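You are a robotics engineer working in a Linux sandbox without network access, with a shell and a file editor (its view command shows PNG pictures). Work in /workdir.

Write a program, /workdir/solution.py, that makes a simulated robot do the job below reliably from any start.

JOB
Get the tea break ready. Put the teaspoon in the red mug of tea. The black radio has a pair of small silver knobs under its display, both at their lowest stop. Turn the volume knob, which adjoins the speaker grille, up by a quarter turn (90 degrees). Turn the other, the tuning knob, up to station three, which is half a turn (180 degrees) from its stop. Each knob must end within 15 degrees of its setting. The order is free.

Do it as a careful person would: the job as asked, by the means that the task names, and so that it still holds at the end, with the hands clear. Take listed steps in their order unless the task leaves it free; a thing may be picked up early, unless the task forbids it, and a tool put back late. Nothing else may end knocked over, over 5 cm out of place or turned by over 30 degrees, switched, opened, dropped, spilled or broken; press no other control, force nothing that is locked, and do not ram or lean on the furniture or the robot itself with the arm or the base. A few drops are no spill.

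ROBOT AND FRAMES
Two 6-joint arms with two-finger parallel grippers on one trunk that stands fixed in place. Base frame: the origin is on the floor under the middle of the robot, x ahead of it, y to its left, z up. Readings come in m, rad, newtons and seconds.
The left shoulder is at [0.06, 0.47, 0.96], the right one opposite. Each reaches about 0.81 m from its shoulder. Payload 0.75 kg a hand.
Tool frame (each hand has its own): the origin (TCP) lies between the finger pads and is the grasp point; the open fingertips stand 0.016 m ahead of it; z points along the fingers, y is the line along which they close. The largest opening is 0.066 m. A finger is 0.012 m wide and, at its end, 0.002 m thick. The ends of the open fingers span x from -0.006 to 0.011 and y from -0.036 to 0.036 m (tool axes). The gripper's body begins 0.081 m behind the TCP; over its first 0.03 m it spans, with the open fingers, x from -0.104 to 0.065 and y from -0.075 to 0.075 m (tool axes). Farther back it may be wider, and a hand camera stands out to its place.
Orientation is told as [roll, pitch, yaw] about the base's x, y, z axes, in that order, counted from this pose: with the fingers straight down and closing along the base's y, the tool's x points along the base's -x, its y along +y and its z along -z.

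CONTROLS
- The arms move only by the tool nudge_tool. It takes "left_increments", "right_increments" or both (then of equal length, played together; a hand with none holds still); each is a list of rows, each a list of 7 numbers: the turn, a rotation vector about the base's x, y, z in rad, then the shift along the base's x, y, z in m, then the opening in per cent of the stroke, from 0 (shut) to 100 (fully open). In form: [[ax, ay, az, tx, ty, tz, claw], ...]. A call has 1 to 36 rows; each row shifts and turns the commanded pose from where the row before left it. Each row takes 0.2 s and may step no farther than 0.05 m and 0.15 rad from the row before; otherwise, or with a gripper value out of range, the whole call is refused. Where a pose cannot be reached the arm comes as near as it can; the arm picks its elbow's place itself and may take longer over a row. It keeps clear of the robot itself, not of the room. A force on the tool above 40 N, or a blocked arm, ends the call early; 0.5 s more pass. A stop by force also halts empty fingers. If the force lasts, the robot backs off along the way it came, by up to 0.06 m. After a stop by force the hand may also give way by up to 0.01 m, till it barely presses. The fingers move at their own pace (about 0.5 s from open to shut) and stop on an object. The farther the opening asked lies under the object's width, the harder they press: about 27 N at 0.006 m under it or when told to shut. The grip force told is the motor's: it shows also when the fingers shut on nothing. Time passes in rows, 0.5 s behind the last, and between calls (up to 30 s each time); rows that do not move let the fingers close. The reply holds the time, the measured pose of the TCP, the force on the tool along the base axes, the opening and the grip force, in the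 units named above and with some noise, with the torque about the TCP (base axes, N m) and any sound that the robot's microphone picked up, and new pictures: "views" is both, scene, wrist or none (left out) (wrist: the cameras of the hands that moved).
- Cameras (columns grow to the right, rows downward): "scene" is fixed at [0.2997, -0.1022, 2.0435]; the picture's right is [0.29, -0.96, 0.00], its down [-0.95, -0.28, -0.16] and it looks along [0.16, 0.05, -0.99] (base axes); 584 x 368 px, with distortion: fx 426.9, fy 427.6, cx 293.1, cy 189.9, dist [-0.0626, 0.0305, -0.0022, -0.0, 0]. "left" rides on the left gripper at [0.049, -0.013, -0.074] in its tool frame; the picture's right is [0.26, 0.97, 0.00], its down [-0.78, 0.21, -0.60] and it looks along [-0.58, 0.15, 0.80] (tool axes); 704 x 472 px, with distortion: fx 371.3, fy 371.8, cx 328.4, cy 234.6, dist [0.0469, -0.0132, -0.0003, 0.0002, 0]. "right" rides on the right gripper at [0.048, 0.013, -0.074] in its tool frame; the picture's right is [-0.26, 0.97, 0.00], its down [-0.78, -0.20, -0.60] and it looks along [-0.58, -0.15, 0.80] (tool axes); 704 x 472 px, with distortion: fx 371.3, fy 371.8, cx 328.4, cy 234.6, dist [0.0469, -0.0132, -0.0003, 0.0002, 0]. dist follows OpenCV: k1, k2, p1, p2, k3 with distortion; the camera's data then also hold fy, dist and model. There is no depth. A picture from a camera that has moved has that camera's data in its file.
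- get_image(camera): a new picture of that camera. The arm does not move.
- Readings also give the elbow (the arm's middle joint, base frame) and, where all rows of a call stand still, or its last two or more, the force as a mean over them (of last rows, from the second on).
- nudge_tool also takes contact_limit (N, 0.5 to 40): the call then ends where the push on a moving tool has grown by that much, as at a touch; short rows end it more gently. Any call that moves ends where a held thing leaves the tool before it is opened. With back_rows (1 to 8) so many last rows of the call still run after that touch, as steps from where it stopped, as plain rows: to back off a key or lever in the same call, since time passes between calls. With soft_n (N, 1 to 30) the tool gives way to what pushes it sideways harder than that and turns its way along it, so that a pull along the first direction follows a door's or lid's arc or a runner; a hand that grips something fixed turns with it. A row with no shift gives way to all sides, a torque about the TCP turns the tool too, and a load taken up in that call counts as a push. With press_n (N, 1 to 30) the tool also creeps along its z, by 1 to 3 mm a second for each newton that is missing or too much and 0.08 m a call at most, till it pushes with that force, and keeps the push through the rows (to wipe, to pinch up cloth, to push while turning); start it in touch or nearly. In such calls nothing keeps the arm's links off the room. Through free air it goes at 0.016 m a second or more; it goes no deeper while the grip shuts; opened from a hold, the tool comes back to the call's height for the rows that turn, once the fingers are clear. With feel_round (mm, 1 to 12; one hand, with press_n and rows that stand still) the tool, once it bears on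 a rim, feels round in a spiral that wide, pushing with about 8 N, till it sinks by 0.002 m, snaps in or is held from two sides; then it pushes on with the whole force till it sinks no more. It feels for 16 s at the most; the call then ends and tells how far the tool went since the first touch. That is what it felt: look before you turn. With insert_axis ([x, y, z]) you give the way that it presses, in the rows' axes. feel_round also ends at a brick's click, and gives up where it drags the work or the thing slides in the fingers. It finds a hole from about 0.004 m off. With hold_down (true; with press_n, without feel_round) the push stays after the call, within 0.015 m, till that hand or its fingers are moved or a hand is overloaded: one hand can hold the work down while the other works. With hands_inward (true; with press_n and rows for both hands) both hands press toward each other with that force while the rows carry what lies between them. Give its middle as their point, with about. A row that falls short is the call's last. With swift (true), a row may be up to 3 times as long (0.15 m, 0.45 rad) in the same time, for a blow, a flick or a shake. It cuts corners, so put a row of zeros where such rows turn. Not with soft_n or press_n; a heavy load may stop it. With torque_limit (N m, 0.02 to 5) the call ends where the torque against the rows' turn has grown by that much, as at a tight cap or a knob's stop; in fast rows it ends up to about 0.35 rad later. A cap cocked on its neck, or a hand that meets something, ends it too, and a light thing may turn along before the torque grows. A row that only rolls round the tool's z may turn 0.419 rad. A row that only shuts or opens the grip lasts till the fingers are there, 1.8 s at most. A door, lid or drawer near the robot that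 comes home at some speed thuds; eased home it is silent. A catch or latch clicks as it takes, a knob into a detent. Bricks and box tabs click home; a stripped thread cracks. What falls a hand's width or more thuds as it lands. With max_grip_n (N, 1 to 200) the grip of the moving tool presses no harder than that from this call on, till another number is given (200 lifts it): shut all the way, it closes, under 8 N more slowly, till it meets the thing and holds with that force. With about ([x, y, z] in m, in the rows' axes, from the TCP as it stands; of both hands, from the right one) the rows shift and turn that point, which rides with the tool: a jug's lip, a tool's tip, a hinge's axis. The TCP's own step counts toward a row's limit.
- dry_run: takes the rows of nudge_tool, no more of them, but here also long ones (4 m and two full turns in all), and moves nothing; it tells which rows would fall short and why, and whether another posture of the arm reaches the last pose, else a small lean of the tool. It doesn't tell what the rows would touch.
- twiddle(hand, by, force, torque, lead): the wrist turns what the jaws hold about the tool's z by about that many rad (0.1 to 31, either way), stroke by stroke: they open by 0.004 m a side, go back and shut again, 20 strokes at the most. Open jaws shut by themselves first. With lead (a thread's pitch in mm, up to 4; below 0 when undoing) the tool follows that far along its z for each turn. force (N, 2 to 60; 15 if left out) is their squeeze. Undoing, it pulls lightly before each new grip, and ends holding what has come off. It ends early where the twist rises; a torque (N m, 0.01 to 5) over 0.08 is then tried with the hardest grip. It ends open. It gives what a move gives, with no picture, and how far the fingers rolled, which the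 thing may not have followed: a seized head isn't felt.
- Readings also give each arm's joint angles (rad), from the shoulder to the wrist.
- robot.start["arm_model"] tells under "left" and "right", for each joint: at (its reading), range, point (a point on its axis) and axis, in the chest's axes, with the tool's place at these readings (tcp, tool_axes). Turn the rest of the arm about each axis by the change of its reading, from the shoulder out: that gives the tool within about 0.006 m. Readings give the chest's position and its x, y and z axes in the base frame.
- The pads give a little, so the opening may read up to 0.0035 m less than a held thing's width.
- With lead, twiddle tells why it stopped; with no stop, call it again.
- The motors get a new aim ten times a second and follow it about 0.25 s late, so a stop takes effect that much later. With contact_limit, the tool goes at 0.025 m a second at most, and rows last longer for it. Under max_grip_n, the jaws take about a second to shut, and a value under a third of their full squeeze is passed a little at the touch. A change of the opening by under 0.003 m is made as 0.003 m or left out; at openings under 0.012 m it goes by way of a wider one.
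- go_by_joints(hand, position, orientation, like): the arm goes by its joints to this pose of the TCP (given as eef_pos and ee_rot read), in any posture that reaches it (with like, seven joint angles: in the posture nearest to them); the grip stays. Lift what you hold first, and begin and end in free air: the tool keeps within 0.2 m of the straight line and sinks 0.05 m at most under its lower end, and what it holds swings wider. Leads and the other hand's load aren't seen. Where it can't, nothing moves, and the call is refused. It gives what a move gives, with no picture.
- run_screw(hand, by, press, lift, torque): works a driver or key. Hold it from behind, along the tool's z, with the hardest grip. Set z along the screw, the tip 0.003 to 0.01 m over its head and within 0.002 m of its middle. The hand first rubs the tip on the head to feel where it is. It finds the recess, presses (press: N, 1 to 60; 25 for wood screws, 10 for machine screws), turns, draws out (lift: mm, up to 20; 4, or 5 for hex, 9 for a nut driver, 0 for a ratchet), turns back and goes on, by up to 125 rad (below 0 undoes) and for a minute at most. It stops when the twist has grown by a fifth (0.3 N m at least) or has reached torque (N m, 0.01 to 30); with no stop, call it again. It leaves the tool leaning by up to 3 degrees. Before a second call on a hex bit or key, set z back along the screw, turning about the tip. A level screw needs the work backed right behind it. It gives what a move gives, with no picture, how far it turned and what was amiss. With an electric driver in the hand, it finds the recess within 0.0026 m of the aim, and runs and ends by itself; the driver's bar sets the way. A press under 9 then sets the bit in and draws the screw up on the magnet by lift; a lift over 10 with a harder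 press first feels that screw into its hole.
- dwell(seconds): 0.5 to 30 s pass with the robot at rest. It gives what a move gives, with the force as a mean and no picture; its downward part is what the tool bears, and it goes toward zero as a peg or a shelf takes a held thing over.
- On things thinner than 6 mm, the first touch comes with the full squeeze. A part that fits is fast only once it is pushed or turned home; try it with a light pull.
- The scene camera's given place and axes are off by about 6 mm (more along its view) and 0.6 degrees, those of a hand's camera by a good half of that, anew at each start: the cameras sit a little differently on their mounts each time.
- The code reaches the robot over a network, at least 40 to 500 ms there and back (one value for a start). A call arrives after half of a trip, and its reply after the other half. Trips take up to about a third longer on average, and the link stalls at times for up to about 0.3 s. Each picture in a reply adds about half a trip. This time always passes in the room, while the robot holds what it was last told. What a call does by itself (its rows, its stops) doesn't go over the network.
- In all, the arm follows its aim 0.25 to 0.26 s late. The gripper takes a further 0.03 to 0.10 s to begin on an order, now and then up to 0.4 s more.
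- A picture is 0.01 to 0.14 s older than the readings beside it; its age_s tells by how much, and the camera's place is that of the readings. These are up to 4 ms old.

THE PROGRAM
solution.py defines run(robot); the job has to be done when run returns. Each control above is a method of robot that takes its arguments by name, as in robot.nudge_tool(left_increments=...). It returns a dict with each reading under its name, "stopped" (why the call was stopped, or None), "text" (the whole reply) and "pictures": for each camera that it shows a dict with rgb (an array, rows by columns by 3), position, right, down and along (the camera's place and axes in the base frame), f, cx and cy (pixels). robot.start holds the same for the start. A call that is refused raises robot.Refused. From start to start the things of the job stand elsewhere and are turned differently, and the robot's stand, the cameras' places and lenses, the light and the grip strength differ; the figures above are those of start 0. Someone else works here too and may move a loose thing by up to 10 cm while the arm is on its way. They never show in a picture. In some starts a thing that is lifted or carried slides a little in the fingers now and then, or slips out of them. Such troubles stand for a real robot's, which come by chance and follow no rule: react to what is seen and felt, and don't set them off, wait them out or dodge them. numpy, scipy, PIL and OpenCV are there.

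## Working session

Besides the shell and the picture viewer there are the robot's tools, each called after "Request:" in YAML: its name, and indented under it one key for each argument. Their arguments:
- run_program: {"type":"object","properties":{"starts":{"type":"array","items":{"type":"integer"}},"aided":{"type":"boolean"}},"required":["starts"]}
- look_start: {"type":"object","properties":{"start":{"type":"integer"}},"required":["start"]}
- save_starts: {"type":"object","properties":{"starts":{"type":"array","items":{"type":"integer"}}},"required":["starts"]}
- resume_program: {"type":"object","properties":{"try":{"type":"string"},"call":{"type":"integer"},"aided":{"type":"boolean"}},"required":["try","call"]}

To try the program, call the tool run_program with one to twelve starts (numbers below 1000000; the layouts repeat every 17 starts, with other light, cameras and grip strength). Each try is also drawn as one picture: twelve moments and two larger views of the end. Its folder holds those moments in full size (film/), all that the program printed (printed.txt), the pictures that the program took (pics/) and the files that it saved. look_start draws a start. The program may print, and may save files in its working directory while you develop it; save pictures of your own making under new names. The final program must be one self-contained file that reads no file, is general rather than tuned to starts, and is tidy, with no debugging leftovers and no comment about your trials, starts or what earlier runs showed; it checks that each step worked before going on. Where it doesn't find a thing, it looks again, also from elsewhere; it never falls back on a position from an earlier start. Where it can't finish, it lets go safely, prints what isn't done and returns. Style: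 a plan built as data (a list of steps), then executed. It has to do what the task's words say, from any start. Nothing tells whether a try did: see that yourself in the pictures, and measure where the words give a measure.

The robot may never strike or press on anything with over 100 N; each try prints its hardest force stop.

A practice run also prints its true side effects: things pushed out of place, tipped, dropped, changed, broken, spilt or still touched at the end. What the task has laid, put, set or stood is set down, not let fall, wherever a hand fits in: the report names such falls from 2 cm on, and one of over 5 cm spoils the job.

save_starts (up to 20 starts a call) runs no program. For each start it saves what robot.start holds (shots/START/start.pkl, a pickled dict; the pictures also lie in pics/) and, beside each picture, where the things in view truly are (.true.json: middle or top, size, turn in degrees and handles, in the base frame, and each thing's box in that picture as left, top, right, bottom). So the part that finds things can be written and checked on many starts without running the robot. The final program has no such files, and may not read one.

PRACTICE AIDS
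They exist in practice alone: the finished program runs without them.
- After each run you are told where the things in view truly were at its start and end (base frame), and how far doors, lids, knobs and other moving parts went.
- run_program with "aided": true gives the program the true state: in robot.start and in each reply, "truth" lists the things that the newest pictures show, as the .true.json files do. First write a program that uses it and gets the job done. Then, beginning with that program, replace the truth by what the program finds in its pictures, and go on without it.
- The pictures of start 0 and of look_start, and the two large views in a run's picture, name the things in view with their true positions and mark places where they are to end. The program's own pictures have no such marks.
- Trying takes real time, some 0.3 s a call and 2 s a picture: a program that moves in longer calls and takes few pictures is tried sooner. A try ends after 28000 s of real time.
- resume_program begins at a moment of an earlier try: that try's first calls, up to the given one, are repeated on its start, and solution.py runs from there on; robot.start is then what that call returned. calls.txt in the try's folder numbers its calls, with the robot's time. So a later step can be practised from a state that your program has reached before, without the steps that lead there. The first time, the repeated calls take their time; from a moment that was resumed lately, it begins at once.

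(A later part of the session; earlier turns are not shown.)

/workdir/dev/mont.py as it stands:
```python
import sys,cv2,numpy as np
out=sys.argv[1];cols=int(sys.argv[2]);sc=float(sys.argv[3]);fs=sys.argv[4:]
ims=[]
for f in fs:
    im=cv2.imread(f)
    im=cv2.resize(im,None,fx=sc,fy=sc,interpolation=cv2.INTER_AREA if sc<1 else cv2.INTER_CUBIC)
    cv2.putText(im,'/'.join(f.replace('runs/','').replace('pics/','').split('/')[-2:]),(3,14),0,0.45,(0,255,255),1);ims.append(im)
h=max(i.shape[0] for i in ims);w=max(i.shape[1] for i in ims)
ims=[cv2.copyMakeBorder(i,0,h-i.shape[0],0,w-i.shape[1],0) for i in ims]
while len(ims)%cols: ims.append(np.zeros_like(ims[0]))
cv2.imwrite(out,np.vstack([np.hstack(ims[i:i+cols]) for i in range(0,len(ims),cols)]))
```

View /workdir/v/a.png

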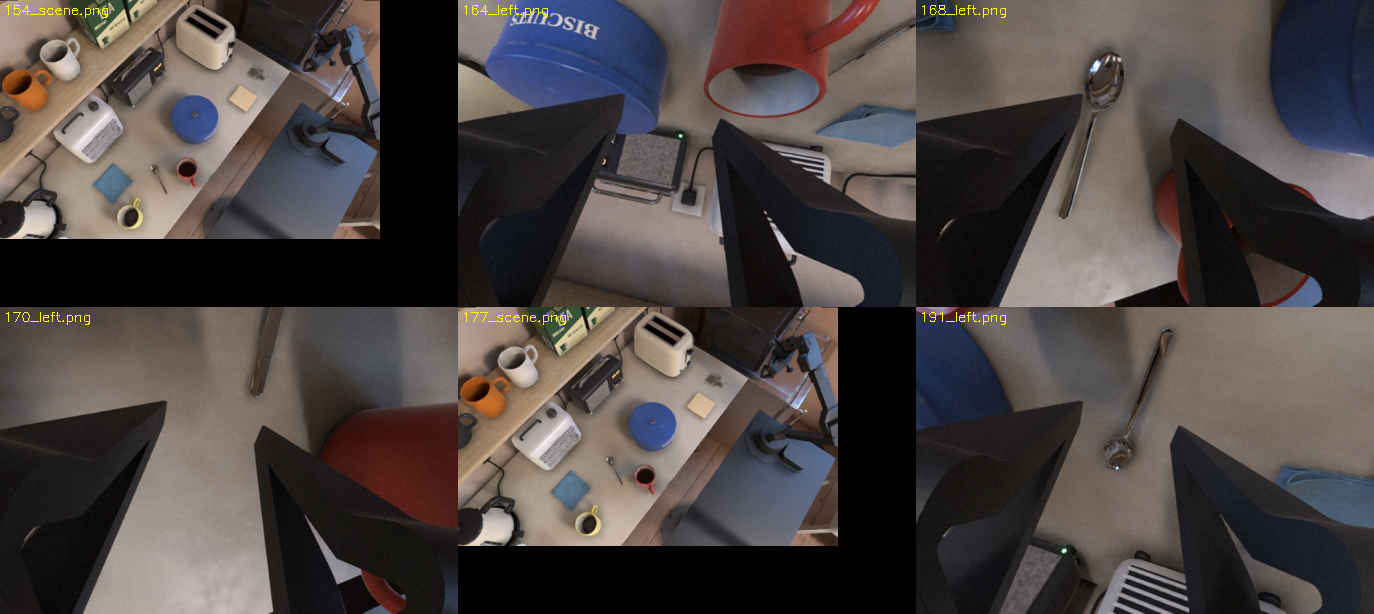

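Request:
run_program:
  starts: [222,223,224,225,226,31337,48211,77003,150421,402117,650090,918273]
  aided: false

```text
start 222: the program ran to its end; ended at 264 s after 141 calls; force stops 0; side effects: none; picture: runs/030_start222/film.png
truly, at the start (base frame, m): teaspoon middle [0.478, 0.215, 0.917], turned 164.0 degrees; red mug middle [0.465, 0.101, 0.958], turned -153.0 degrees; site radio volume knob middle [0.721, -0.152, 0.966], turned to 0.0 degrees (shut 0.0, open 270.0); site radio tuning knob middle [0.721, -0.199, 0.966], turned to 0.0 degrees (shut 0.0, open 270.0); lid middle [0.46, -0.1, 0.998], turned -90.0 degrees; biscuit tin middle [0.46, -0.1, 0.952], turned -90.0 degrees; bread slice middle [0.36, -0.34, 0.917]; yellow mug middle [0.406, 0.353, 0.958], turned -70.0 degrees
truly, at the end (base frame, m): teaspoon middle [0.503, 0.111, 0.98], turned 161.0 degrees; red mug middle [0.465, 0.101, 0.958], turned -153.0 degrees; site radio volume knob middle [0.719, -0.152, 0.966], turned to 90.0 degrees (shut 0.0, open 270.0); site radio tuning knob middle [0.719, -0.199, 0.966], turned to 179.7 degrees (shut 0.0, open 270.0); yellow mug middle [0.406, 0.353, 0.958], turned -70.0 degrees; bread slice middle [0.36, -0.34, 0.917]; toaster browning dial middle [0.532, -0.48, 0.948], turned to 100.0 degrees (shut 0.0, open 250.0); toaster cancel button middle [0.535, -0.42, 0.948], slid to -0.0 (shut 0.0, open 0.002); microwave door middle [0.258, -0.884, 0.992], turned to 0.0 degrees (shut 0.0, open 100.0); kettle switch middle [0.583, 0.563, 0.948], turned to 0.0 degrees (shut 0.0, open 14.0); toaster lever middle [0.641, -0.45, 1.036], slid to -0.0 (shut 0.0, open 0.076); kettle lid middle [0.681, 0.615, 1.125], turned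 to -0.0 degrees (shut 0.0, open 82.0)
truly, parts that move: site radio volume knob turns from 0 (shut) to 270 (open) degrees: 0 at the start, 0 to 90 on the way, 90 at the end; site radio tuning knob turns from 0 (shut) to 270 (open) degrees: 0 at the start, 0 to 183 on the way, 179.7 at the end; toaster lever slides from 0 (shut) to 76 (open) mm: -0 at the start, -0 to -0 on the way, -0 at the end; toaster browning dial turns from 0 (shut) to 250 (open) degrees: 100 at the start, 100 to 100 on the way, 100 at the end; toaster cancel button slides from 0 (shut) to 2 (open) mm: -0 at the start, -0 to -0 on the way, -0 at the end; fan heater heat dial turns from 0 (shut) to 120 (open) degrees: 0 at the start, 0 to 0 on the way, 0 at the end; kettle switch turns from 0 (shut) to 14 (open) degrees: 0 at the start, 0 to 0 on the way, 0 at the end; microwave door turns from 0 (shut) to 100 (open) degrees: 0 at the start, 0 to 0 on the way, 0 at the end
The tea break is ready.

start 223: the program ran to its end; ended at 330 s after 198 calls; force stops 0; side effects: none; picture: runs/030_start223/film.png
truly, at the start (base frame, m): teaspoon middle [0.542, 0.12, 0.917], turned 38.0 degrees; red mug middle [0.376, 0.07, 0.958], turned -35.0 degrees; site radio volume knob middle [0.771, -0.202, 0.966], turned to 0.0 degrees (shut 0.0, open 270.0); site radio tuning knob middle [0.771, -0.249, 0.966], turned to 0.0 degrees (shut 0.0, open 270.0); lid middle [0.51, -0.15, 0.998], turned -90.0 degrees; blue mug middle [0.438, 0.586, 0.958], turned -130.0 degrees; yellow mug middle [0.456, 0.303, 0.958], turned -70.0 degrees; biscuit tin middle [0.51, -0.15, 0.952], turned -90.0 degrees; bread slice middle [0.41, -0.39, 0.917]; milk mug middle [0.59, 0.581, 0.965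], turned -90.0 degrees; kettle switch middle [0.633, 0.513, 0.948], turned to 0.0 degrees (shut 0.0, open 14.0); kettle lid middle [0.731, 0.565, 1.125], turned to -0.0 degrees (shut 0.0, open 82.0)
truly, at the end (base frame, m): teaspoon middle [0.373, 0.068, 0.979], turned 166.0 degrees; red mug middle [0.376, 0.07, 0.958], turned -35.0 degrees; site radio volume knob middle [0.77, -0.202, 0.966], turned to 89.9 degrees (shut 0.0, open 270.0); site radio tuning knob middle [0.77, -0.249, 0.966], turned to 179.7 degrees (shut 0.0, open 270.0); blue mug middle [0.438, 0.586, 0.958], turned -130.0 degrees; bread slice middle [0.41, -0.39, 0.917]; yellow mug middle [0.456, 0.303, 0.958], turned -70.0 degrees; toaster browning dial middle [0.582, -0.53, 0.948], turned to 100.0 degrees (shut 0.0, open 250.0); milk mug middle [0.59, 0.581, 0.965], turned -90.0 degrees; toaster cancel button middle [0.585, -0.47, 0.948], slid to -0.0 (shut 0.0, open 0.002); microwave door middle [0.308, -0.934, 0.992], turned to 0.0 degrees (shut 0.0, open 100.0); kettle switch middle [0.633, 0.513, 0.948], turned to 0.0 degrees (shut 0.0, open 14.0)
truly, parts that move: site radio volume knob turns from 0 (shut) to 270 (open) degrees: 0 at the start, 0 to 89.9 on the way, 89.9 at the end; site radio tuning knob turns from 0 (shut) to 270 (open) degrees: 0 at the start, 0 to 179.7 on the way, 179.7 at the end; kettle switch turns from 0 (shut) to 14 (open) degrees: 0 at the start, 0 to 0 on the way, 0 at the end; kettle lid turns from 0 (shut) to 82 (open) degrees: -0 at the start, -0 to -0 on the way, -0 at the end; toaster lever slides from 0 (shut) to 76 (open) mm: -0 at the start, -0 to -0 on the way, -0 at the end; toaster browning dial turns from 0 (shut) to 250 (open) degrees: 100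 at the start, 100 to 100 on the way, 100 at the end; toaster cancel button slides from 0 (shut) to 2 (open) mm: -0 at the start, -0 to -0 on the way, -0 at the end; fan heater heat dial turns from 0 (shut) to 120 (open) degrees: 0 at the start, 0 to 0 on the way, 0 at the end
put the teaspoon in the red mug: the spoon doesn't show under the hand
The tea break is ready.

start 224: the program ran to its end; ended at 273 s after 149 calls; force stops 0; side effects: none; picture: runs/030_start224/film.png
truly, at the start (base frame, m): teaspoon middle [0.392, 0.224, 0.917], turned 0.0 degrees; red mug middle [0.403, 0.12, 0.958], turned -38.0 degrees; site radio volume knob middle [0.721, -0.152, 0.966], turned to 0.0 degrees (shut 0.0, open 270.0); site radio tuning knob middle [0.721, -0.199, 0.966], turned to 0.0 degrees (shut 0.0, open 270.0); yellow mug middle [0.406, 0.353, 0.958], turned -70.0 degrees; bread slice middle [0.36, -0.34, 0.917]; blue mug middle [0.388, 0.636, 0.958], turned -130.0 degrees; toaster browning dial middle [0.532, -0.48, 0.948], turned to 100.0 degrees (shut 0.0, open 250.0); toaster cancel button middle [0.535, -0.42, 0.948], slid to -0.0 (shut 0.0, open 0.002); milk mug middle [0.54, 0.631, 0.965], turned -90.0 degrees; toaster lever middle [0.641, -0.45, 1.036], slid to -0.0 (shut 0.0, open 0.076); kettle switch middle [0.583, 0.563, 0.948], turned to 0.0 degrees (shut 0.0, open 14.0); blue dish cloth middle [0.56, 0.32, 0.913], its own corners [[0.5, 0.381, 0.911], [0.499, 0.376, 0.913], [0.502, 0.376, 0.914], [0.506, 0.38, 0.916]], 26% lying open; toaster middle [0.672, -0.45, 1.005], turned -90.0 degrees; kettle lid middle [0.681, 0.615, 1.125], turned to -0.0 degrees (shut 0.0, open 82.0); kettle middle [0.68, 0.587, 1.024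], turned -90.0 degrees
truly, at the end (base frame, m): teaspoon middle [0.403, 0.143, 0.977], turned -121.0 degrees; red mug middle [0.403, 0.12, 0.958], turned -38.0 degrees; site radio volume knob middle [0.719, -0.153, 0.966], turned to 90.0 degrees (shut 0.0, open 270.0); site radio tuning knob middle [0.72, -0.2, 0.966], turned to 179.5 degrees (shut 0.0, open 270.0); blue mug middle [0.388, 0.636, 0.958], turned -130.0 degrees; yellow mug middle [0.406, 0.353, 0.958], turned -70.0 degrees; bread slice middle [0.36, -0.34, 0.917]; toaster browning dial middle [0.532, -0.48, 0.948], turned to 100.0 degrees (shut 0.0, open 250.0); milk mug middle [0.54, 0.631, 0.965], turned -90.0 degrees; toaster cancel button middle [0.535, -0.42, 0.948], slid to -0.0 (shut 0.0, open 0.002); microwave door middle [0.258, -0.884, 0.992], turned to 0.0 degrees (shut 0.0, open 100.0); kettle switch middle [0.583, 0.563, 0.948], turned to 0.0 degrees (shut 0.0, open 14.0); toaster lever middle [0.641, -0.45, 1.036], slid to -0.0 (shut 0.0, open 0.076); kettle lid middle [0.681, 0.615, 1.125], turned to -0.0 degrees (shut 0.0, open 82.0)
truly, parts that move: site radio volume knob turns from 0 (shut) to 270 (open) degrees: 0 at the start, 0 to 90.5 on the way, 90 at the end; site radio tuning knob turns from 0 (shut) to 270 (open) degrees: 0 at the start, 0 to 186.4 on the way, 179.5 at the end; toaster browning dial turns from 0 (shut) to 250 (open) degrees: 100 at the start, 100 to 100 on the way, 100 at the end; toaster cancel button slides from 0 (shut) to 2 (open) mm: -0 at the start, -0 to -0 on the way, -0 at the end; toaster lever slides from 0 (shut) to 76 (open) mm: -0 at the start, -0 to -0 on the way, -0 at the end; kettle switch turns from 0 (shut) to 14 (open) degrees: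 0 at the start, 0 to 0 on the way, 0 at the end; kettle lid turns from 0 (shut) to 82 (open) degrees: -0 at the start, -0 to -0 on the way, -0 at the end; fan heater heat dial turns from 0 (shut) to 120 (open) degrees: 0 at the start, 0 to 0 on the way, 0 at the end
The tea break is ready.

start 225: the program ran to its end; ended at 273 s after 167 calls; force stops 0; side effects: none; picture: runs/030_start225/film.png
truly, at the start (base frame, m): teaspoon middle [0.441, 0.108, 0.917], turned 173.0 degrees; red mug middle [0.516, -0.004, 0.958], turned 131.0 degrees; site radio volume knob middle [0.771, -0.252, 0.966], turned to 0.0 degrees (shut 0.0, open 270.0); site radio tuning knob middle [0.771, -0.299, 0.966], turned to 0.0 degrees (shut 0.0, open 270.0); blue mug middle [0.438, 0.536, 0.958], turned -130.0 degrees; lid middle [0.51, -0.2, 0.998], turned -90.0 degrees; biscuit tin middle [0.51, -0.2, 0.952], turned -90.0 degrees; yellow mug middle [0.456, 0.252, 0.958], turned -70.0 degrees; milk mug middle [0.59, 0.531, 0.965], turned -90.0 degrees; bread slice middle [0.41, -0.44, 0.917]; kettle switch middle [0.634, 0.462, 0.948], turned to 0.0 degrees (shut 0.0, open 14.0); kettle lid middle [0.731, 0.514, 1.125], turned to -0.0 degrees (shut 0.0, open 82.0)
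truly, at the end (base frame, m): teaspoon middle [0.553, -0.026, 0.982], turned 152.0 degrees; red mug middle [0.516, -0.004, 0.958], turned 131.0 degrees; site radio volume knob middle [0.77, -0.253, 0.966], turned to 89.9 degrees (shut 0.0, open 270.0); site radio tuning knob middle [0.77, -0.3, 0.966], turned to 180.2 degrees (shut 0.0, open 270.0); blue mug middle [0.438, 0.536, 0.958], turned -130.0 degrees; bread slice middle [0.41, -0.44, 0.917]; milk mug middle [0.59, 0.531, 0.965], turned -90.0 degrees; toaster browning dial middle [0.581, -0.58, 0.948], turned to 100.0 degrees (shut 0.0, open 250.0); toaster cancel button middle [0.585, -0.52, 0.948], slid to -0.0 (shut 0.0, open 0.002); yellow mug middle [0.456, 0.252, 0.958], turned -70.0 degrees; kettle switch middle [0.634, 0.462, 0.948], turned to 0.0 degrees (shut 0.0, open 14.0)
truly, parts that move: site radio volume knob turns from 0 (shut) to 270 (open) degrees: 0 at the start, 0 to 98.2 on the way, 89.9 at the end; site radio tuning knob turns from 0 (shut) to 270 (open) degrees: 0 at the start, 0 to 180.2 on the way, 180.2 at the end; kettle switch turns from 0 (shut) to 14 (open) degrees: 0 at the start, 0 to 0 on the way, 0 at the end; kettle lid turns from 0 (shut) to 82 (open) degrees: -0 at the start, -0 to -0 on the way, -0 at the end; toaster lever slides from 0 (shut) to 76 (open) mm: -0 at the start, -0 to -0 on the way, -0 at the end; toaster browning dial turns from 0 (shut) to 250 (open) degrees: 100 at the start, 100 to 100 on the way, 100 at the end; fan heater heat dial turns from 0 (shut) to 120 (open) degrees: 0 at the start, 0 to 0 on the way, 0 at the end; toaster cancel button slides from 0 (shut) to 2 (open) mm: -0 at the start, -0 to -0 on the way, -0 at the end
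put the teaspoon in the red mug: the spoon doesn't show under the hand
The tea break is ready.

start 226: the program ran to its end; ended at 272 s after 163 calls; force stops 0; side effects: none; picture: runs/030_start226/film.png
truly, at the start (base frame, m): teaspoon middle [0.336, 0.096, 0.917], turned 142.0 degrees; red mug middle [0.52, 0.107, 0.958], turned 32.0 degrees; site radio volume knob middle [0.721, -0.152, 0.966], turned to 0.0 degrees (shut 0.0, open 270.0); site radio tuning knob middle [0.721, -0.199, 0.966], turned to 0.0 degrees (shut 0.0, open 270.0); yellow mug middle [0.406, 0.352, 0.958], turned -70.0 degrees; lid middle [0.46, -0.1, 0.998], turned -90.0 degrees; blue mug middle [0.388, 0.636, 0.958], turned -130.0 degrees; biscuit tin middle [0.46, -0.1, 0.952], turned -90.0 degrees; bread slice middle [0.36, -0.34, 0.917]; milk mug middle [0.54, 0.631, 0.965], turned -90.0 degrees; kettle switch middle [0.584, 0.562, 0.948], turned to 0.0 degrees (shut 0.0, open 14.0); blue dish cloth middle [0.56, 0.32, 0.913], its own corners [[0.5, 0.381, 0.911], [0.499, 0.376, 0.913], [0.502, 0.375, 0.914], [0.506, 0.38, 0.916]], 26% lying open; kettle middle [0.68, 0.586, 1.024], turned -90.0 degrees
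truly, at the end (base frame, m): teaspoon middle [0.527, 0.085, 0.982], turned 156.0 degrees; red mug middle [0.52, 0.107, 0.958], turned 32.0 degrees; site radio volume knob middle [0.719, -0.153, 0.966], turned to 90.1 degrees (shut 0.0, open 270.0); site radio tuning knob middle [0.72, -0.2, 0.966], turned to 180.5 degrees (shut 0.0, open 270.0); blue mug middle [0.388, 0.636, 0.958], turned -130.0 degrees; yellow mug middle [0.406, 0.352, 0.958], turned -70.0 degrees; bread slice middle [0.36, -0.34, 0.917]; toaster browning dial middle [0.531, -0.48, 0.948], turned to 100.0 degrees (shut 0.0, open 250.0); milk mug middle [0.54, 0.631, 0.965], turned -90.0 degrees; toaster cancel button middle [0.535, -0.42, 0.948], slid to -0.0 (shut 0.0, open 0.002); kettle switch middle [0.584, 0.562, 0.948], turned to 0.0 degrees (shut 0.0, open 14.0); microwave door middle [0.258, -0.884, 0.992], turned to 0.0 degrees (shut 0.0, open 100.0); toaster lever middle [0.641, -0.45, 1.036], slid to -0.0 (shut 0.0, open 0.076); blue dish cloth middle [0.56, 0.32, 0.913], its own corners [[0.5, 0.381, 0.911], [0.499, 0.376, 0.913], [0.502, 0.375, 0.914], [0.506, 0.38, 0.916]], 26% lying open
truly, parts that move: site radio volume knob turns from 0 (shut) to 270 (open) degrees: 0 at the start, 0 to 90.5 on the way, 90.1 at the end; site radio tuning knob turns from 0 (shut) to 270 (open) degrees: 0 at the start, 0 to 180.5 on the way, 180.5 at the end; kettle switch turns from 0 (shut) to 14 (open) degrees: 0 at the start, 0 to 0 on the way, 0 at the end; toaster lever slides from 0 (shut) to 76 (open) mm: -0 at the start, -0 to -0 on the way, -0 at the end; toaster browning dial turns from 0 (shut) to 250 (open) degrees: 100 at the start, 100 to 100 on the way, 100 at the end; toaster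 cancel button slides from 0 (shut) to 2 (open) mm: -0 at the start, -0 to -0 on the way, -0 at the end; fan heater heat dial turns from 0 (shut) to 120 (open) degrees: 0 at the start, 0 to 0 on the way, 0 at the end; kettle lid turns from 0 (shut) to 82 (open) degrees: -0 at the start, -0 to -0 on the way, -0 at the end
The tea break is ready.

start 31337: the program ran to its end; ended at 233 s after 128 calls; force stops 0; side effects: none; picture: runs/030_start31337/film.png
truly, at the start (base frame, m): teaspoon middle [0.417, 0.113, 0.917], turned -24.0 degrees; red mug middle [0.506, -0.028, 0.958], turned -13.0 degrees; site radio volume knob middle [0.721, -0.252, 0.966], turned to 0.0 degrees (shut 0.0, open 270.0); site radio tuning knob middle [0.721, -0.299, 0.966], turned to 0.0 degrees (shut 0.0, open 270.0); lid middle [0.46, -0.2, 0.998], turned -90.0 degrees; blue mug middle [0.388, 0.536, 0.958], turned -130.0 degrees; biscuit tin middle [0.46, -0.2, 0.952], turned -90.0 degrees; yellow mug middle [0.406, 0.252, 0.958], turned -70.0 degrees; milk mug middle [0.54, 0.531, 0.965], turned -90.0 degrees; kettle switch middle [0.584, 0.462, 0.948], turned to 0.0 degrees (shut 0.0, open 14.0); bread slice middle [0.36, -0.44, 0.917]; kettle lid middle [0.681, 0.514, 1.125], turned to -0.0 degrees (shut 0.0, open 82.0); kettle middle [0.68, 0.486, 1.024], turned -90.0 degrees
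truly, at the end (base frame, m): teaspoon middle [0.512, -0.031, 0.982], turned 168.0 degrees; red mug middle [0.506, -0.028, 0.958], turned -13.0 degrees; site radio volume knob middle [0.72, -0.253, 0.966], turned to 90.0 degrees (shut 0.0, open 270.0); site radio tuning knob middle [0.72, -0.299, 0.966], turned to 180.5 degrees (shut 0.0, open 270.0); bread slice middle [0.36, -0.44, 0.917]; toaster browning dial middle [0.531, -0.58, 0.948], turned to 100.0 degrees (shut 0.0, open 250.0); toaster cancel button middle [0.535, -0.52, 0.948], slid to -0.0 (shut 0.0, open 0.002); yellow mug middle [0.406, 0.252, 0.958], turned -70.0 degrees; toaster lever middle [0.641, -0.55, 1.036], slid to -0.0 (shut 0.0, open 0.076); lid middle [0.46, -0.2, 0.998], turned -90.0 degrees
truly, parts that move: site radio volume knob turns from 0 (shut) to 270 (open) degrees: 0 at the start, 0 to 90.1 on the way, 90 at the end; site radio tuning knob turns from 0 (shut) to 270 (open) degrees: 0 at the start, 0 to 180.5 on the way, 180.5 at the end; kettle switch turns from 0 (shut) to 14 (open) degrees: 0 at the start, 0 to 0 on the way, 0 at the end; kettle lid turns from 0 (shut) to 82 (open) degrees: -0 at the start, -0 to -0 on the way, -0 at the end; toaster lever slides from 0 (shut) to 76 (open) mm: -0 at the start, -0 to -0 on the way, -0 at the end; toaster browning dial turns from 0 (shut) to 250 (open) degrees: 100 at the start, 100 to 100 on the way, 100 at the end; fan heater heat dial turns from 0 (shut) to 120 (open) degrees: 0 at the start, 0 to 0 on the way, 0 at the end; toaster cancel button slides from 0 (shut) to 2 (open) mm: -0 at the start, -0 to -0 on the way, -0 at the end
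The tea break is ready.

start 48211: the program ran to its end; ended at 231 s after 124 calls; force stops 0; side effects: none; picture: runs/030_start48211/film.png
truly, at the start (base frame, m): teaspoon middle [0.296, 0.007, 0.917], turned -103.0 degrees; red mug middle [0.462, -0.046, 0.958], turned 7.0 degrees; site radio volume knob middle [0.721, -0.302, 0.966], turned to 0.0 degrees (shut 0.0, open 270.0); site radio tuning knob middle [0.721, -0.349, 0.966], turned to 0.0 degrees (shut 0.0, open 270.0); blue mug middle [0.388, 0.486, 0.958], turned -130.0 degrees; lid middle [0.46, -0.25, 0.998], turned -90.0 degrees; biscuit tin middle [0.46, -0.25, 0.952], turned -90.0 degrees; milk mug middle [0.54, 0.481, 0.965], turned -90.0 degrees; yellow mug middle [0.406, 0.203, 0.958], turned -70.0 degrees; kettle switch middle [0.583, 0.413, 0.948], turned to 0.0 degrees (shut 0.0, open 14.0); kettle lid middle [0.681, 0.465, 1.125], turned to -0.0 degrees (shut 0.0, open 82.0); bread slice middle [0.36, -0.49, 0.917]; kettle middle [0.68, 0.437, 1.024], turned -90.0 degrees
truly, at the end (base frame, m): teaspoon middle [0.465, -0.058, 0.981], turned 164.0 degrees; red mug middle [0.462, -0.046, 0.958], turned 7.0 degrees; site radio volume knob middle [0.72, -0.303, 0.966], turned to 89.9 degrees (shut 0.0, open 270.0); site radio tuning knob middle [0.719, -0.349, 0.966], turned to 180.2 degrees (shut 0.0, open 270.0); bread slice middle [0.36, -0.49, 0.917]; toaster cancel button middle [0.535, -0.57, 0.948], slid to -0.0 (shut 0.0, open 0.002); toaster browning dial middle [0.532, -0.63, 0.948], turned to 100.0 degrees (shut 0.0, open 250.0); lid middle [0.46, -0.25, 0.998], turned -90.0 degrees; yellow mug middle [0.406, 0.203, 0.958], turned -70.0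 degrees; kettle switch middle [0.583, 0.413, 0.948], turned to 0.0 degrees (shut 0.0, open 14.0); toaster lever middle [0.641, -0.6, 1.036], slid to -0.0 (shut 0.0, open 0.076); biscuit tin middle [0.46, -0.25, 0.952], turned -90.0 degrees; kettle lid middle [0.681, 0.465, 1.125], turned to -0.0 degrees (shut 0.0, open 82.0)
truly, parts that move: site radio volume knob turns from 0 (shut) to 270 (open) degrees: 0 at the start, 0 to 89.9 on the way, 89.9 at the end; site radio tuning knob turns from 0 (shut) to 270 (open) degrees: 0 at the start, 0 to 181.5 on the way, 180.2 at the end; kettle switch turns from 0 (shut) to 14 (open) degrees: 0 at the start, 0 to 0 on the way, 0 at the end; kettle lid turns from 0 (shut) to 82 (open) degrees: -0 at the start, -0 to -0 on the way, -0 at the end; toaster cancel button slides from 0 (shut) to 2 (open) mm: -0 at the start, -0 to -0 on the way, -0 at the end; toaster lever slides from 0 (shut) to 76 (open) mm: -0 at the start, -0 to -0 on the way, -0 at the end; toaster browning dial turns from 0 (shut) to 250 (open) degrees: 100 at the start, 100 to 100 on the way, 100 at the end; fan heater heat dial turns from 0 (shut) to 120 (open) degrees: 0 at the start, 0 to 0 on the way, 0 at the end
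The tea break is ready.

start 77003: the program ran to its end; ended at 233 s after 131 calls; force stops 0; side effects: none; picture: runs/030_start77003/film.png
truly, at the start (base frame, m): teaspoon middle [0.487, 0.152, 0.917], turned -170.0 degrees; red mug middle [0.453, 0.043, 0.958], turned 66.0 degrees; site radio volume knob middle [0.721, -0.202, 0.966], turned to 0.0 degrees (shut 0.0, open 270.0); site radio tuning knob middle [0.721, -0.249, 0.966], turned to 0.0 degrees (shut 0.0, open 270.0); blue mug middle [0.388, 0.586, 0.958], turned -130.0 degrees; lid middle [0.46, -0.15, 0.998], turned -90.0 degrees; yellow mug middle [0.406, 0.303, 0.958], turned -70.0 degrees; biscuit tin middle [0.46, -0.15, 0.952], turned -90.0 degrees; milk mug middle [0.54, 0.581, 0.965], turned -90.0 degrees; kettle switch middle [0.583, 0.513, 0.948], turned to 0.0 degrees (shut 0.0, open 14.0); bread slice middle [0.36, -0.39, 0.917]; kettle lid middle [0.681, 0.565, 1.125], turned to -0.0 degrees (shut 0.0, open 82.0); blue dish cloth middle [0.56, 0.27, 0.913], its own corners [[0.5, 0.331, 0.911], [0.499, 0.326, 0.913], [0.502, 0.326, 0.914], [0.506, 0.33, 0.916]], 26% lying open; kettle middle [0.68, 0.537, 1.024], turned -90.0 degrees
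truly, at the end (base frame, m): teaspoon middle [0.465, 0.023, 0.98], turned 150.0 degrees; red mug middle [0.453, 0.043, 0.958], turned 66.0 degrees; site radio volume knob middle [0.719, -0.203, 0.966], turned to 90.0 degrees (shut 0.0, open 270.0); site radio tuning knob middle [0.719, -0.25, 0.966], turned to 179.5 degrees (shut 0.0, open 270.0); bread slice middle [0.36, -0.39, 0.917]; yellow mug middle [0.406, 0.303, 0.958], turned -70.0 degrees; toaster browning dial middle [0.532, -0.53, 0.948], turned to 100.0 degrees (shut 0.0, open 250.0); toaster cancel button middle [0.535, -0.47, 0.948], slid to -0.0 (shut 0.0, open 0.002); toaster lever middle [0.641, -0.5, 1.036], slid to -0.0 (shut 0.0, open 0.076); microwave door middle [0.258, -0.934, 0.992], turned to 0.0 degrees (shut 0.0, open 100.0)
truly, parts that move: site radio volume knob turns from 0 (shut) to 270 (open) degrees: 0 at the start, 0 to 90.3 on the way, 90 at the end; site radio tuning knob turns from 0 (shut) to 270 (open) degrees: 0 at the start, 0 to 179.5 on the way, 179.5 at the end; kettle switch turns from 0 (shut) to 14 (open) degrees: 0 at the start, 0 to 0 on the way, 0 at the end; kettle lid turns from 0 (shut) to 82 (open) degrees: -0 at the start, -0 to -0 on the way, -0 at the end; toaster lever slides from 0 (shut) to 76 (open) mm: -0 at the start, -0 to -0 on the way, -0 at the end; toaster browning dial turns from 0 (shut) to 250 (open) degrees: 100 at the start, 100 to 100 on the way, 100 at the end; fan heater heat dial turns from 0 (shut) to 120 (open) degrees: 0 at the start, 0 to 0 on the way, 0 at the end; toaster cancel button slides from 0 (shut) to 2 (open) mm: -0 at the start, -0 to -0 on the way, -0 at the end
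The tea break is ready.

start 150421: the program ran to its end; ended at 279 s after 160 calls; force stops 0; side effects: none; picture: runs/030_start150421/film.png
truly, at the start (base frame, m): teaspoon middle [0.336, 0.096, 0.917], turned 142.0 degrees; red mug middle [0.52, 0.107, 0.958], turned 32.0 degrees; site radio volume knob middle [0.721, -0.152, 0.966], turned to 0.0 degrees (shut 0.0, open 270.0); site radio tuning knob middle [0.721, -0.199, 0.966], turned to 0.0 degrees (shut 0.0, open 270.0); yellow mug middle [0.406, 0.352, 0.958], turned -70.0 degrees; lid middle [0.46, -0.1, 0.998], turned -90.0 degrees; blue mug middle [0.388, 0.636, 0.958], turned -130.0 degrees; biscuit tin middle [0.46, -0.1, 0.952], turned -90.0 degrees; bread slice middle [0.36, -0.34, 0.917]; milk mug middle [0.54, 0.631, 0.965], turned -90.0 degrees; kettle switch middle [0.584, 0.562, 0.948], turned to 0.0 degrees (shut 0.0, open 14.0); blue dish cloth middle [0.56, 0.32, 0.913], its own corners [[0.5, 0.381, 0.911], [0.499, 0.376, 0.913], [0.502, 0.375, 0.914], [0.506, 0.38, 0.916]], 26% lying open; kettle lid middle [0.681, 0.614, 1.125], turned to -0.0 degrees (shut 0.0, open 82.0); kettle middle [0.68, 0.586, 1.024], turned -90.0 degrees
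truly, at the end (base frame, m): teaspoon middle [0.528, 0.087, 0.982], turned 159.0 degrees; red mug middle [0.52, 0.107, 0.958], turned 32.0 degrees; site radio volume knob middle [0.719, -0.153, 0.966], turned to 90.0 degrees (shut 0.0, open 270.0); site radio tuning knob middle [0.719, -0.2, 0.966], turned to 180.5 degrees (shut 0.0, open 270.0); blue mug middle [0.388, 0.636, 0.958], turned -130.0 degrees; yellow mug middle [0.406, 0.352, 0.958], turned -70.0 degrees; bread slice middle [0.36, -0.34, 0.917]; toaster browning dial middle [0.531, -0.48, 0.948], turned to 100.0 degrees (shut 0.0, open 250.0); milk mug middle [0.54, 0.631, 0.965], turned -90.0 degrees; toaster cancel button middle [0.535, -0.42, 0.948], slid to -0.0 (shut 0.0, open 0.002); kettle switch middle [0.584, 0.562, 0.948], turned to 0.0 degrees (shut 0.0, open 14.0); microwave door middle [0.258, -0.884, 0.992], turned to 0.0 degrees (shut 0.0, open 100.0); toaster lever middle [0.641, -0.45, 1.036], slid to -0.0 (shut 0.0, open 0.076); kettle lid middle [0.681, 0.614, 1.125], turned to -0.0 degrees (shut 0.0, open 82.0); blue dish cloth middle [0.56, 0.32, 0.913], its own corners [[0.5, 0.381, 0.911], [0.499, 0.376, 0.913], [0.502, 0.375, 0.914], [0.506, 0.38, 0.916]], 26% lying open
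truly, parts that move: site radio volume knob turns from 0 (shut) to 270 (open) degrees: 0 at the start, 0 to 90.1 on the way, 90 at the end; site radio tuning knob turns from 0 (shut) to 270 (open) degrees: 0 at the start, 0 to 181.2 on the way, 180.5 at the end; kettle switch turns from 0 (shut) to 14 (open) degrees: 0 at the start, 0 to 0 on the way, 0 at the end; kettle lid turns from 0 (shut) to 82 (open) degrees: -0 at the start, -0 to -0 on the way, -0 at the end; toaster lever slides from 0 (shut) to 76 (open) mm: -0 at the start, -0 to -0 on the way, -0 at the end; toaster browning dial turns from 0 (shut) to 250 (open) degrees: 100 at the start, 100 to 100 on the way, 100 at the end; toaster cancel button slides from 0 (shut) to 2 (open) mm: -0 at the start, -0 to -0 on the way, -0 at the end; fan heater heat dial turns from 0 (shut) to 120 (open) degrees: 0 at the start, 0 to 0 on the way, 0 at the end
The tea break is ready.

start 402117: the program ran to its end; ended at 207 s after 130 calls; force stops 0; side effects: none; picture: runs/030_start402117/film.png
truly, at the start (base frame, m): teaspoon middle [0.296, 0.007, 0.917], turned -103.0 degrees; red mug middle [0.462, -0.046, 0.958], turned 7.0 degrees; site radio volume knob middle [0.721, -0.302, 0.966], turned to 0.0 degrees (shut 0.0, open 270.0); site radio tuning knob middle [0.721, -0.349, 0.966], turned to 0.0 degrees (shut 0.0, open 270.0); lid middle [0.46, -0.25, 0.998], turned -90.0 degrees; blue mug middle [0.388, 0.486, 0.958], turned -130.0 degrees; biscuit tin middle [0.46, -0.25, 0.952], turned -90.0 degrees; milk mug middle [0.54, 0.481, 0.965], turned -90.0 degrees; bread slice middle [0.36, -0.49, 0.917]; yellow mug middle [0.406, 0.202, 0.958], turned -70.0 degrees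; kettle switch middle [0.584, 0.412, 0.948], turned to 0.0 degrees (shut 0.0, open 14.0); kettle lid middle [0.681, 0.464, 1.125], turned to -0.0 degrees (shut 0.0, open 82.0); kettle middle [0.68, 0.436, 1.024], turned -90.0 degrees
truly, at the end (base frame, m): teaspoon middle [0.464, -0.057, 0.98], turned 154.0 degrees; red mug middle [0.462, -0.046, 0.958], turned 7.0 degrees; site radio volume knob middle [0.72, -0.303, 0.966], turned to 89.9 degrees (shut 0.0, open 270.0); site radio tuning knob middle [0.72, -0.35, 0.966], turned to 179.4 degrees (shut 0.0, open 270.0); blue mug middle [0.388, 0.486, 0.958], turned -130.0 degrees; bread slice middle [0.36, -0.49, 0.917]; milk mug middle [0.54, 0.481, 0.965], turned -90.0 degrees; toaster cancel button middle [0.535, -0.57, 0.948], slid to -0.0 (shut 0.0, open 0.002); toaster browning dial middle [0.531, -0.63, 0.948], turned to 100.0 degrees (shut 0.0, open 250.0); lid middle [0.46, -0.25, 0.998], turned -90.0 degrees; yellow mug middle [0.406, 0.202, 0.958], turned -70.0 degrees; kettle switch middle [0.584, 0.412, 0.948], turned to 0.0 degrees (shut 0.0, open 14.0); toaster lever middle [0.641, -0.6, 1.036], slid to -0.0 (shut 0.0, open 0.076); biscuit tin middle [0.46, -0.25, 0.952], turned -90.0 degrees; kettle lid middle [0.681, 0.464, 1.125], turned to -0.0 degrees (shut 0.0, open 82.0)
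truly, parts that move: site radio volume knob turns from 0 (shut) to 270 (open) degrees: 0 at the start, 0 to 92.8 on the way, 89.9 at the end; site radio tuning knob turns from 0 (shut) to 270 (open) degrees: 0 at the start, 0 to 179.4 on the way, 179.4 at the end; kettle switch turns from 0 (shut) to 14 (open) degrees: 0 at the start, 0 to 0 on the way, 0 at the end; kettle lid turns from 0 (shut) to 82 (open) degrees: -0 at the start, -0 to -0 on the way, -0 at the end; toaster lever slides from 0 (shut) to 76 (open) mm: -0 at the start, -0 to -0 on the way, -0 at the end; toaster browning dial turns from 0 (shut) to 250 (open) degrees: 100 at the start, 100 to 100 on the way, 100 at the end; fan heater heat dial turns from 0 (shut) to 120 (open) degrees: 0 at the start, 0 to 0 on the way, 0 at the end; toaster cancel button slides from 0 (shut) to 2 (open) mm: -0 at the start, -0 to -0 on the way, -0 at the end
The tea break is ready.

start 650090: the program ran to its end; ended at 210 s after 125 calls; force stops 0; side effects: none; picture: runs/030_start650090/film.png
truly, at the start (base frame, m): teaspoon middle [0.487, 0.152, 0.917], turned -170.0 degrees; red mug middle [0.453, 0.043, 0.958], turned 66.0 degrees; site radio volume knob middle [0.721, -0.202, 0.966], turned to 0.0 degrees (shut 0.0, open 270.0); site radio tuning knob middle [0.721, -0.249, 0.966], turned to 0.0 degrees (shut 0.0, open 270.0); lid middle [0.46, -0.15, 0.998], turned -90.0 degrees; blue mug middle [0.388, 0.586, 0.958], turned -130.0 degrees; yellow mug middle [0.406, 0.303, 0.958], turned -70.0 degrees; biscuit tin middle [0.46, -0.15, 0.952], turned -90.0 degrees; bread slice middle [0.36, -0.39, 0.917]; milk mug middle [0.54, 0.581, 0.965], turned -90.0 degrees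; kettle switch middle [0.583, 0.513, 0.948], turned to 0.0 degrees (shut 0.0, open 14.0); kettle lid middle [0.681, 0.565, 1.125], turned to -0.0 degrees (shut 0.0, open 82.0); blue dish cloth middle [0.56, 0.27, 0.913], its own corners [[0.5, 0.331, 0.911], [0.499, 0.326, 0.913], [0.502, 0.326, 0.914], [0.506, 0.33, 0.916]], 26% lying open; kettle middle [0.68, 0.537, 1.024], turned -90.0 degrees
truly, at the end (base frame, m): teaspoon middle [0.467, 0.018, 0.98], turned 167.0 degrees; red mug middle [0.453, 0.043, 0.958], turned 66.0 degrees; site radio volume knob middle [0.72, -0.203, 0.966], turned to 89.9 degrees (shut 0.0, open 270.0); site radio tuning knob middle [0.72, -0.25, 0.966], turned to 179.5 degrees (shut 0.0, open 270.0); blue mug middle [0.388, 0.586, 0.958], turned -130.0 degrees; bread slice middle [0.36, -0.39, 0.917]; yellow mug middle [0.406, 0.303, 0.958], turned -70.0 degrees; toaster browning dial middle [0.532, -0.53, 0.948], turned to 100.0 degrees (shut 0.0, open 250.0); milk mug middle [0.54, 0.581, 0.965], turned -90.0 degrees; toaster cancel button middle [0.535, -0.47, 0.948], slid to -0.0 (shut 0.0, open 0.002); kettle switch middle [0.583, 0.513, 0.948], turned to 0.0 degrees (shut 0.0, open 14.0); toaster lever middle [0.641, -0.5, 1.036], slid to -0.0 (shut 0.0, open 0.076); kettle lid middle [0.681, 0.565, 1.125], turned to -0.0 degrees (shut 0.0, open 82.0); microwave door middle [0.258, -0.934, 0.992], turned to 0.0 degrees (shut 0.0, open 100.0)
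truly, parts that move: site radio volume knob turns from 0 (shut) to 270 (open) degrees: 0 at the start, 0 to 94.2 on the way, 89.9 at the end; site radio tuning knob turns from 0 (shut) to 270 (open) degrees: 0 at the start, 0 to 185.8 on the way, 179.5 at the end; kettle switch turns from 0 (shut) to 14 (open) degrees: 0 at the start, 0 to 0 on the way, 0 at the end; kettle lid turns from 0 (shut) to 82 (open) degrees: -0 at the start, -0 to -0 on the way, -0 at the end; toaster lever slides from 0 (shut) to 76 (open) mm: -0 at the start, -0 to -0 on the way, -0 at the end; toaster browning dial turns from 0 (shut) to 250 (open) degrees: 100 at the start, 100 to 100 on the way, 100 at the end; microwave door turns from 0 (shut) to 100 (open) degrees: 0 at the start, 0 to 0 on the way, 0 at the end; fan heater heat dial turns from 0 (shut) to 120 (open) degrees: 0 at the start, 0 to 0 on the way, 0 at the end
The tea break is ready.

start 918273: the program ran to its end; ended at 272 s after 157 calls; force stops 0; side effects: none; picture: runs/030_start918273/film.png
truly, at the start (base frame, m): teaspoon middle [0.478, 0.215, 0.917], turned 164.0 degrees; red mug middle [0.465, 0.101, 0.958], turned -153.0 degrees; site radio volume knob middle [0.721, -0.152, 0.966], turned to 0.0 degrees (shut 0.0, open 270.0); site radio tuning knob middle [0.721, -0.199, 0.966], turned to 0.0 degrees (shut 0.0, open 270.0); yellow mug middle [0.406, 0.353, 0.958], turned -70.0 degrees; bread slice middle [0.36, -0.34, 0.917]; blue mug middle [0.388, 0.636, 0.958], turned -130.0 degrees; toaster browning dial middle [0.532, -0.48, 0.948], turned to 100.0 degrees (shut 0.0, open 250.0); toaster cancel button middle [0.535, -0.42, 0.948], slid to -0.0 (shut 0.0, open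 0.002); milk mug middle [0.54, 0.631, 0.965], turned -90.0 degrees; toaster lever middle [0.641, -0.45, 1.036], slid to -0.0 (shut 0.0, open 0.076); kettle switch middle [0.583, 0.563, 0.948], turned to 0.0 degrees (shut 0.0, open 14.0); blue dish cloth middle [0.56, 0.32, 0.913], its own corners [[0.5, 0.381, 0.911], [0.499, 0.376, 0.913], [0.502, 0.376, 0.914], [0.506, 0.38, 0.916]], 26% lying open; toaster middle [0.672, -0.45, 1.005], turned -90.0 degrees; kettle lid middle [0.681, 0.615, 1.125], turned to -0.0 degrees (shut 0.0, open 82.0); kettle middle [0.68, 0.587, 1.024], turned -90.0 degrees
truly, at the end (base frame, m): teaspoon middle [0.496, 0.093, 0.98], turned 139.0 degrees; red mug middle [0.465, 0.101, 0.958], turned -152.0 degrees; site radio volume knob middle [0.72, -0.152, 0.966], turned to 90.0 degrees (shut 0.0, open 270.0); site radio tuning knob middle [0.72, -0.199, 0.966], turned to 180.6 degrees (shut 0.0, open 270.0); blue mug middle [0.388, 0.636, 0.958], turned -130.0 degrees; yellow mug middle [0.406, 0.353, 0.958], turned -70.0 degrees; bread slice middle [0.36, -0.34, 0.917]; toaster browning dial middle [0.532, -0.48, 0.948], turned to 100.0 degrees (shut 0.0, open 250.0); milk mug middle [0.54, 0.631, 0.965], turned -90.0 degrees; toaster cancel button middle [0.535, -0.42, 0.948], slid to -0.0 (shut 0.0, open 0.002); microwave door middle [0.258, -0.884, 0.992], turned to 0.0 degrees (shut 0.0, open 100.0); kettle switch middle [0.583, 0.563, 0.948], turned to 0.0 degrees (shut 0.0, open 14.0); toaster lever middle [0.641, -0.45, 1.036], slid to -0.0 (shut 0.0, open 0.076); kettle lid middle [0.681, 0.615, 1.125], turned to -0.0 degrees (shut 0.0, open 82.0)
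truly, parts that move: site radio volume knob turns from 0 (shut) to 270 (open) degrees: 0 at the start, 0 to 90.5 on the way, 90 at the end; site radio tuning knob turns from 0 (shut) to 270 (open) degrees: 0 at the start, 0 to 188.8 on the way, 180.6 at the end; toaster browning dial turns from 0 (shut) to 250 (open) degrees: 100 at the start, 100 to 100 on the way, 100 at the end; toaster cancel button slides from 0 (shut) to 2 (open) mm: -0 at the start, -0 to -0 on the way, -0 at the end; toaster lever slides from 0 (shut) to 76 (open) mm: -0 at the start, -0 to -0 on the way, -0 at the end; kettle switch turns from 0 (shut) to 14 (open) degrees: 0 at the start, 0 to 0 on the way, 0 at the end; kettle lid turns from 0 (shut) to 82 (open) degrees: -0 at the start, -0 to -0 on the way, -0 at the end; fan heater heat dial turns from 0 (shut) to 120 (open) degrees: 0 at the start, 0 to 0 on the way, 0 at the end
The tea break is ready.
```

```bash
cd /workdir/runs; ls 030_start223/film | tr '\n' ' '; echo; for s in 223 225; do ls 030_start$s/pics | grep png | sed -n '20,60p' | tr '\n' ' '; echo; done
python3 - <<'E'
import cv2,glob,numpy as np
ims=[]
for d in sorted(glob.glob('/workdir/runs/030_*'),key=lambda d:int(d.split('start')[1])):
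    im=cv2.imread(d+'/film.png')[400:600,960:1280]
    im=cv2.resize(im,None,fx=1.4,fy=1.4,interpolation=cv2.INTER_CUBIC)
    cv2.putText(im,d.split('start')[1],(60,16),0,0.55,(0,255,255),1); ims.append(im)
cv2.imwrite('/workdir/v/a.png',np.vstack([np.hstack(ims[i:i+3]) for i in range(0,12,3)]))
E
```

```text
00_0s.png 01_23s.png 02_44s.png 03_66s.png 04_88s.png 05_105s.png 06_131s.png 07_151s.png 08_189s.png 09_239s.png 10_273s.png 11_330s.png 
091_right.png 098_right.png 106_right.png 111_right.png 117_scene.png 121_right.png 124_left.png 127_left.png 128_left.png 132_left.png 134_left.png 136_left.png 143_scene.png 145_left.png 148_left.png 150_left.png 152_left.png 182_scene.png 185_right.png 189_left.png 191_left.png 192_left.png 196_left.png 198_left.png 200_left.png 222_right.png 224_right.png 233_right.png 
080_right.png 088_right.png 095_right.png 100_right.png 106_scene.png 109_left.png 112_left.png 114_left.png 120_scene.png 121_left.png 124_left.png 126_left.png 128_left.png 160_scene.png 164_right.png 167_left.png 169_left.png 170_left.png 173_left.png 175_left.png 177_left.png 189_right.png 198_right.png 
```

View /workdir/v/a.png

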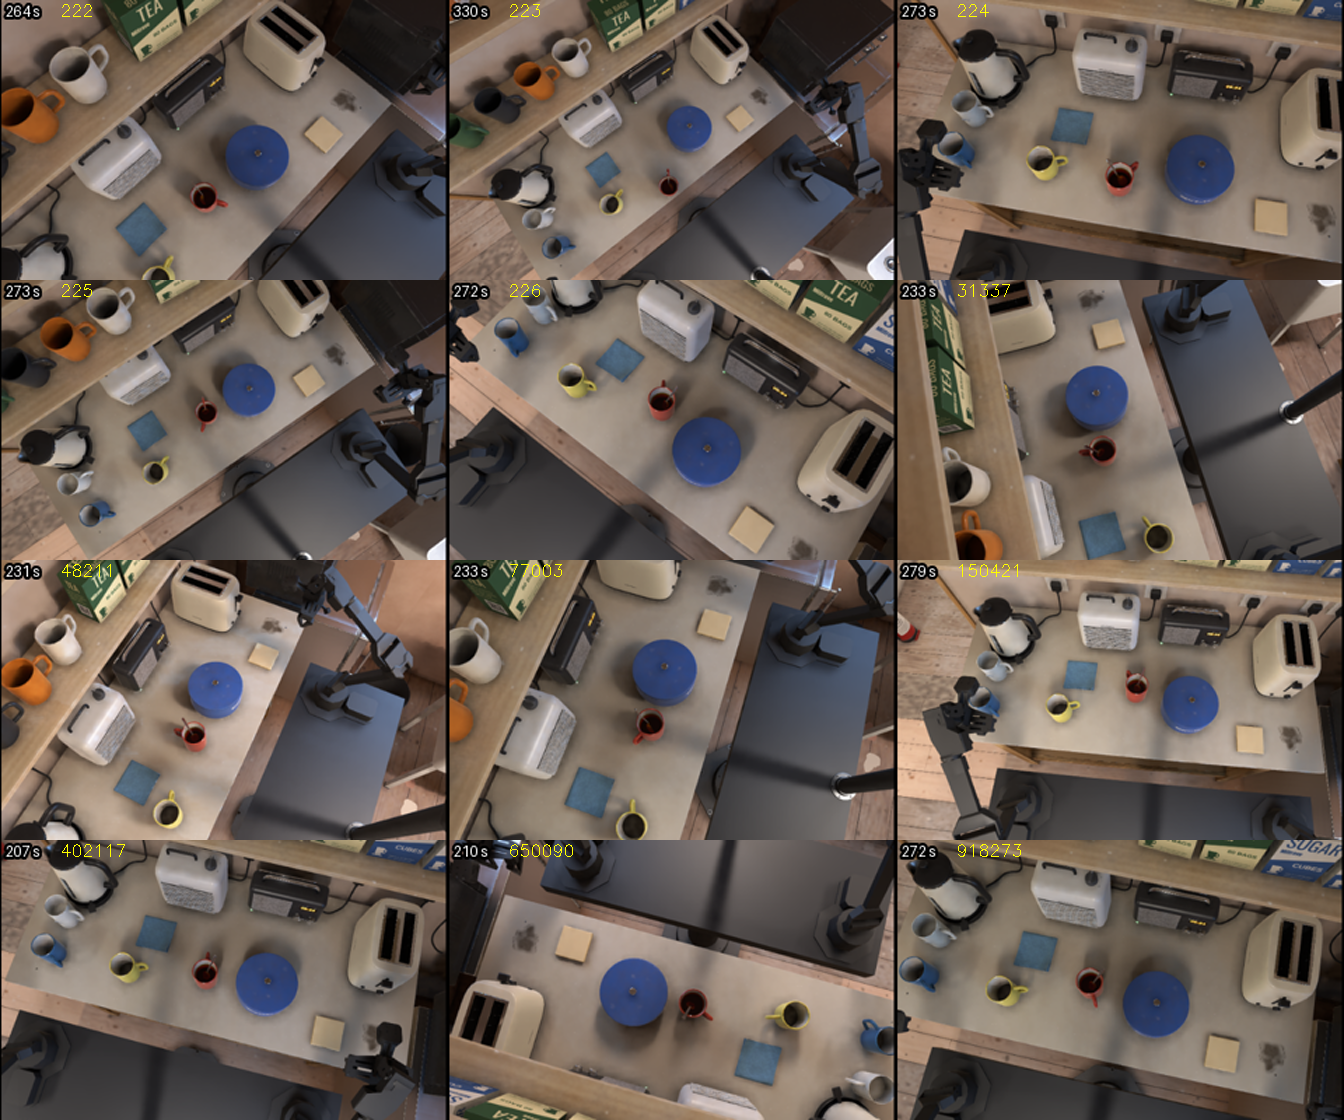

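```bash
cd /workdir/runs; a=030_start223/pics; b=030_start225/pics; python3 /workdir/dev/mont.py /workdir/v/a.png 5 0.5 $a/117_scene.png $a/132_left.png $a/134_left.png $a/136_left.png $a/143_scene.png $b/106_scene.png $b/109_left.png $b/112_left.png $b/114_left.png $b/120_scene.png; cd /workdir; cmp solution.py runs/030_start918273/solution.py && cmp solution.py runs/029_start210/solution.py && echo same; grep -n -i "start [0-9]\|trial\|earlier run\|debug\|TODO" solution.py | head
```

```text
same
213:        def misses(trial):
214:            return ((view.project(outline(trial)).mean(axis=1) - found) * normals).sum(axis=1)
```

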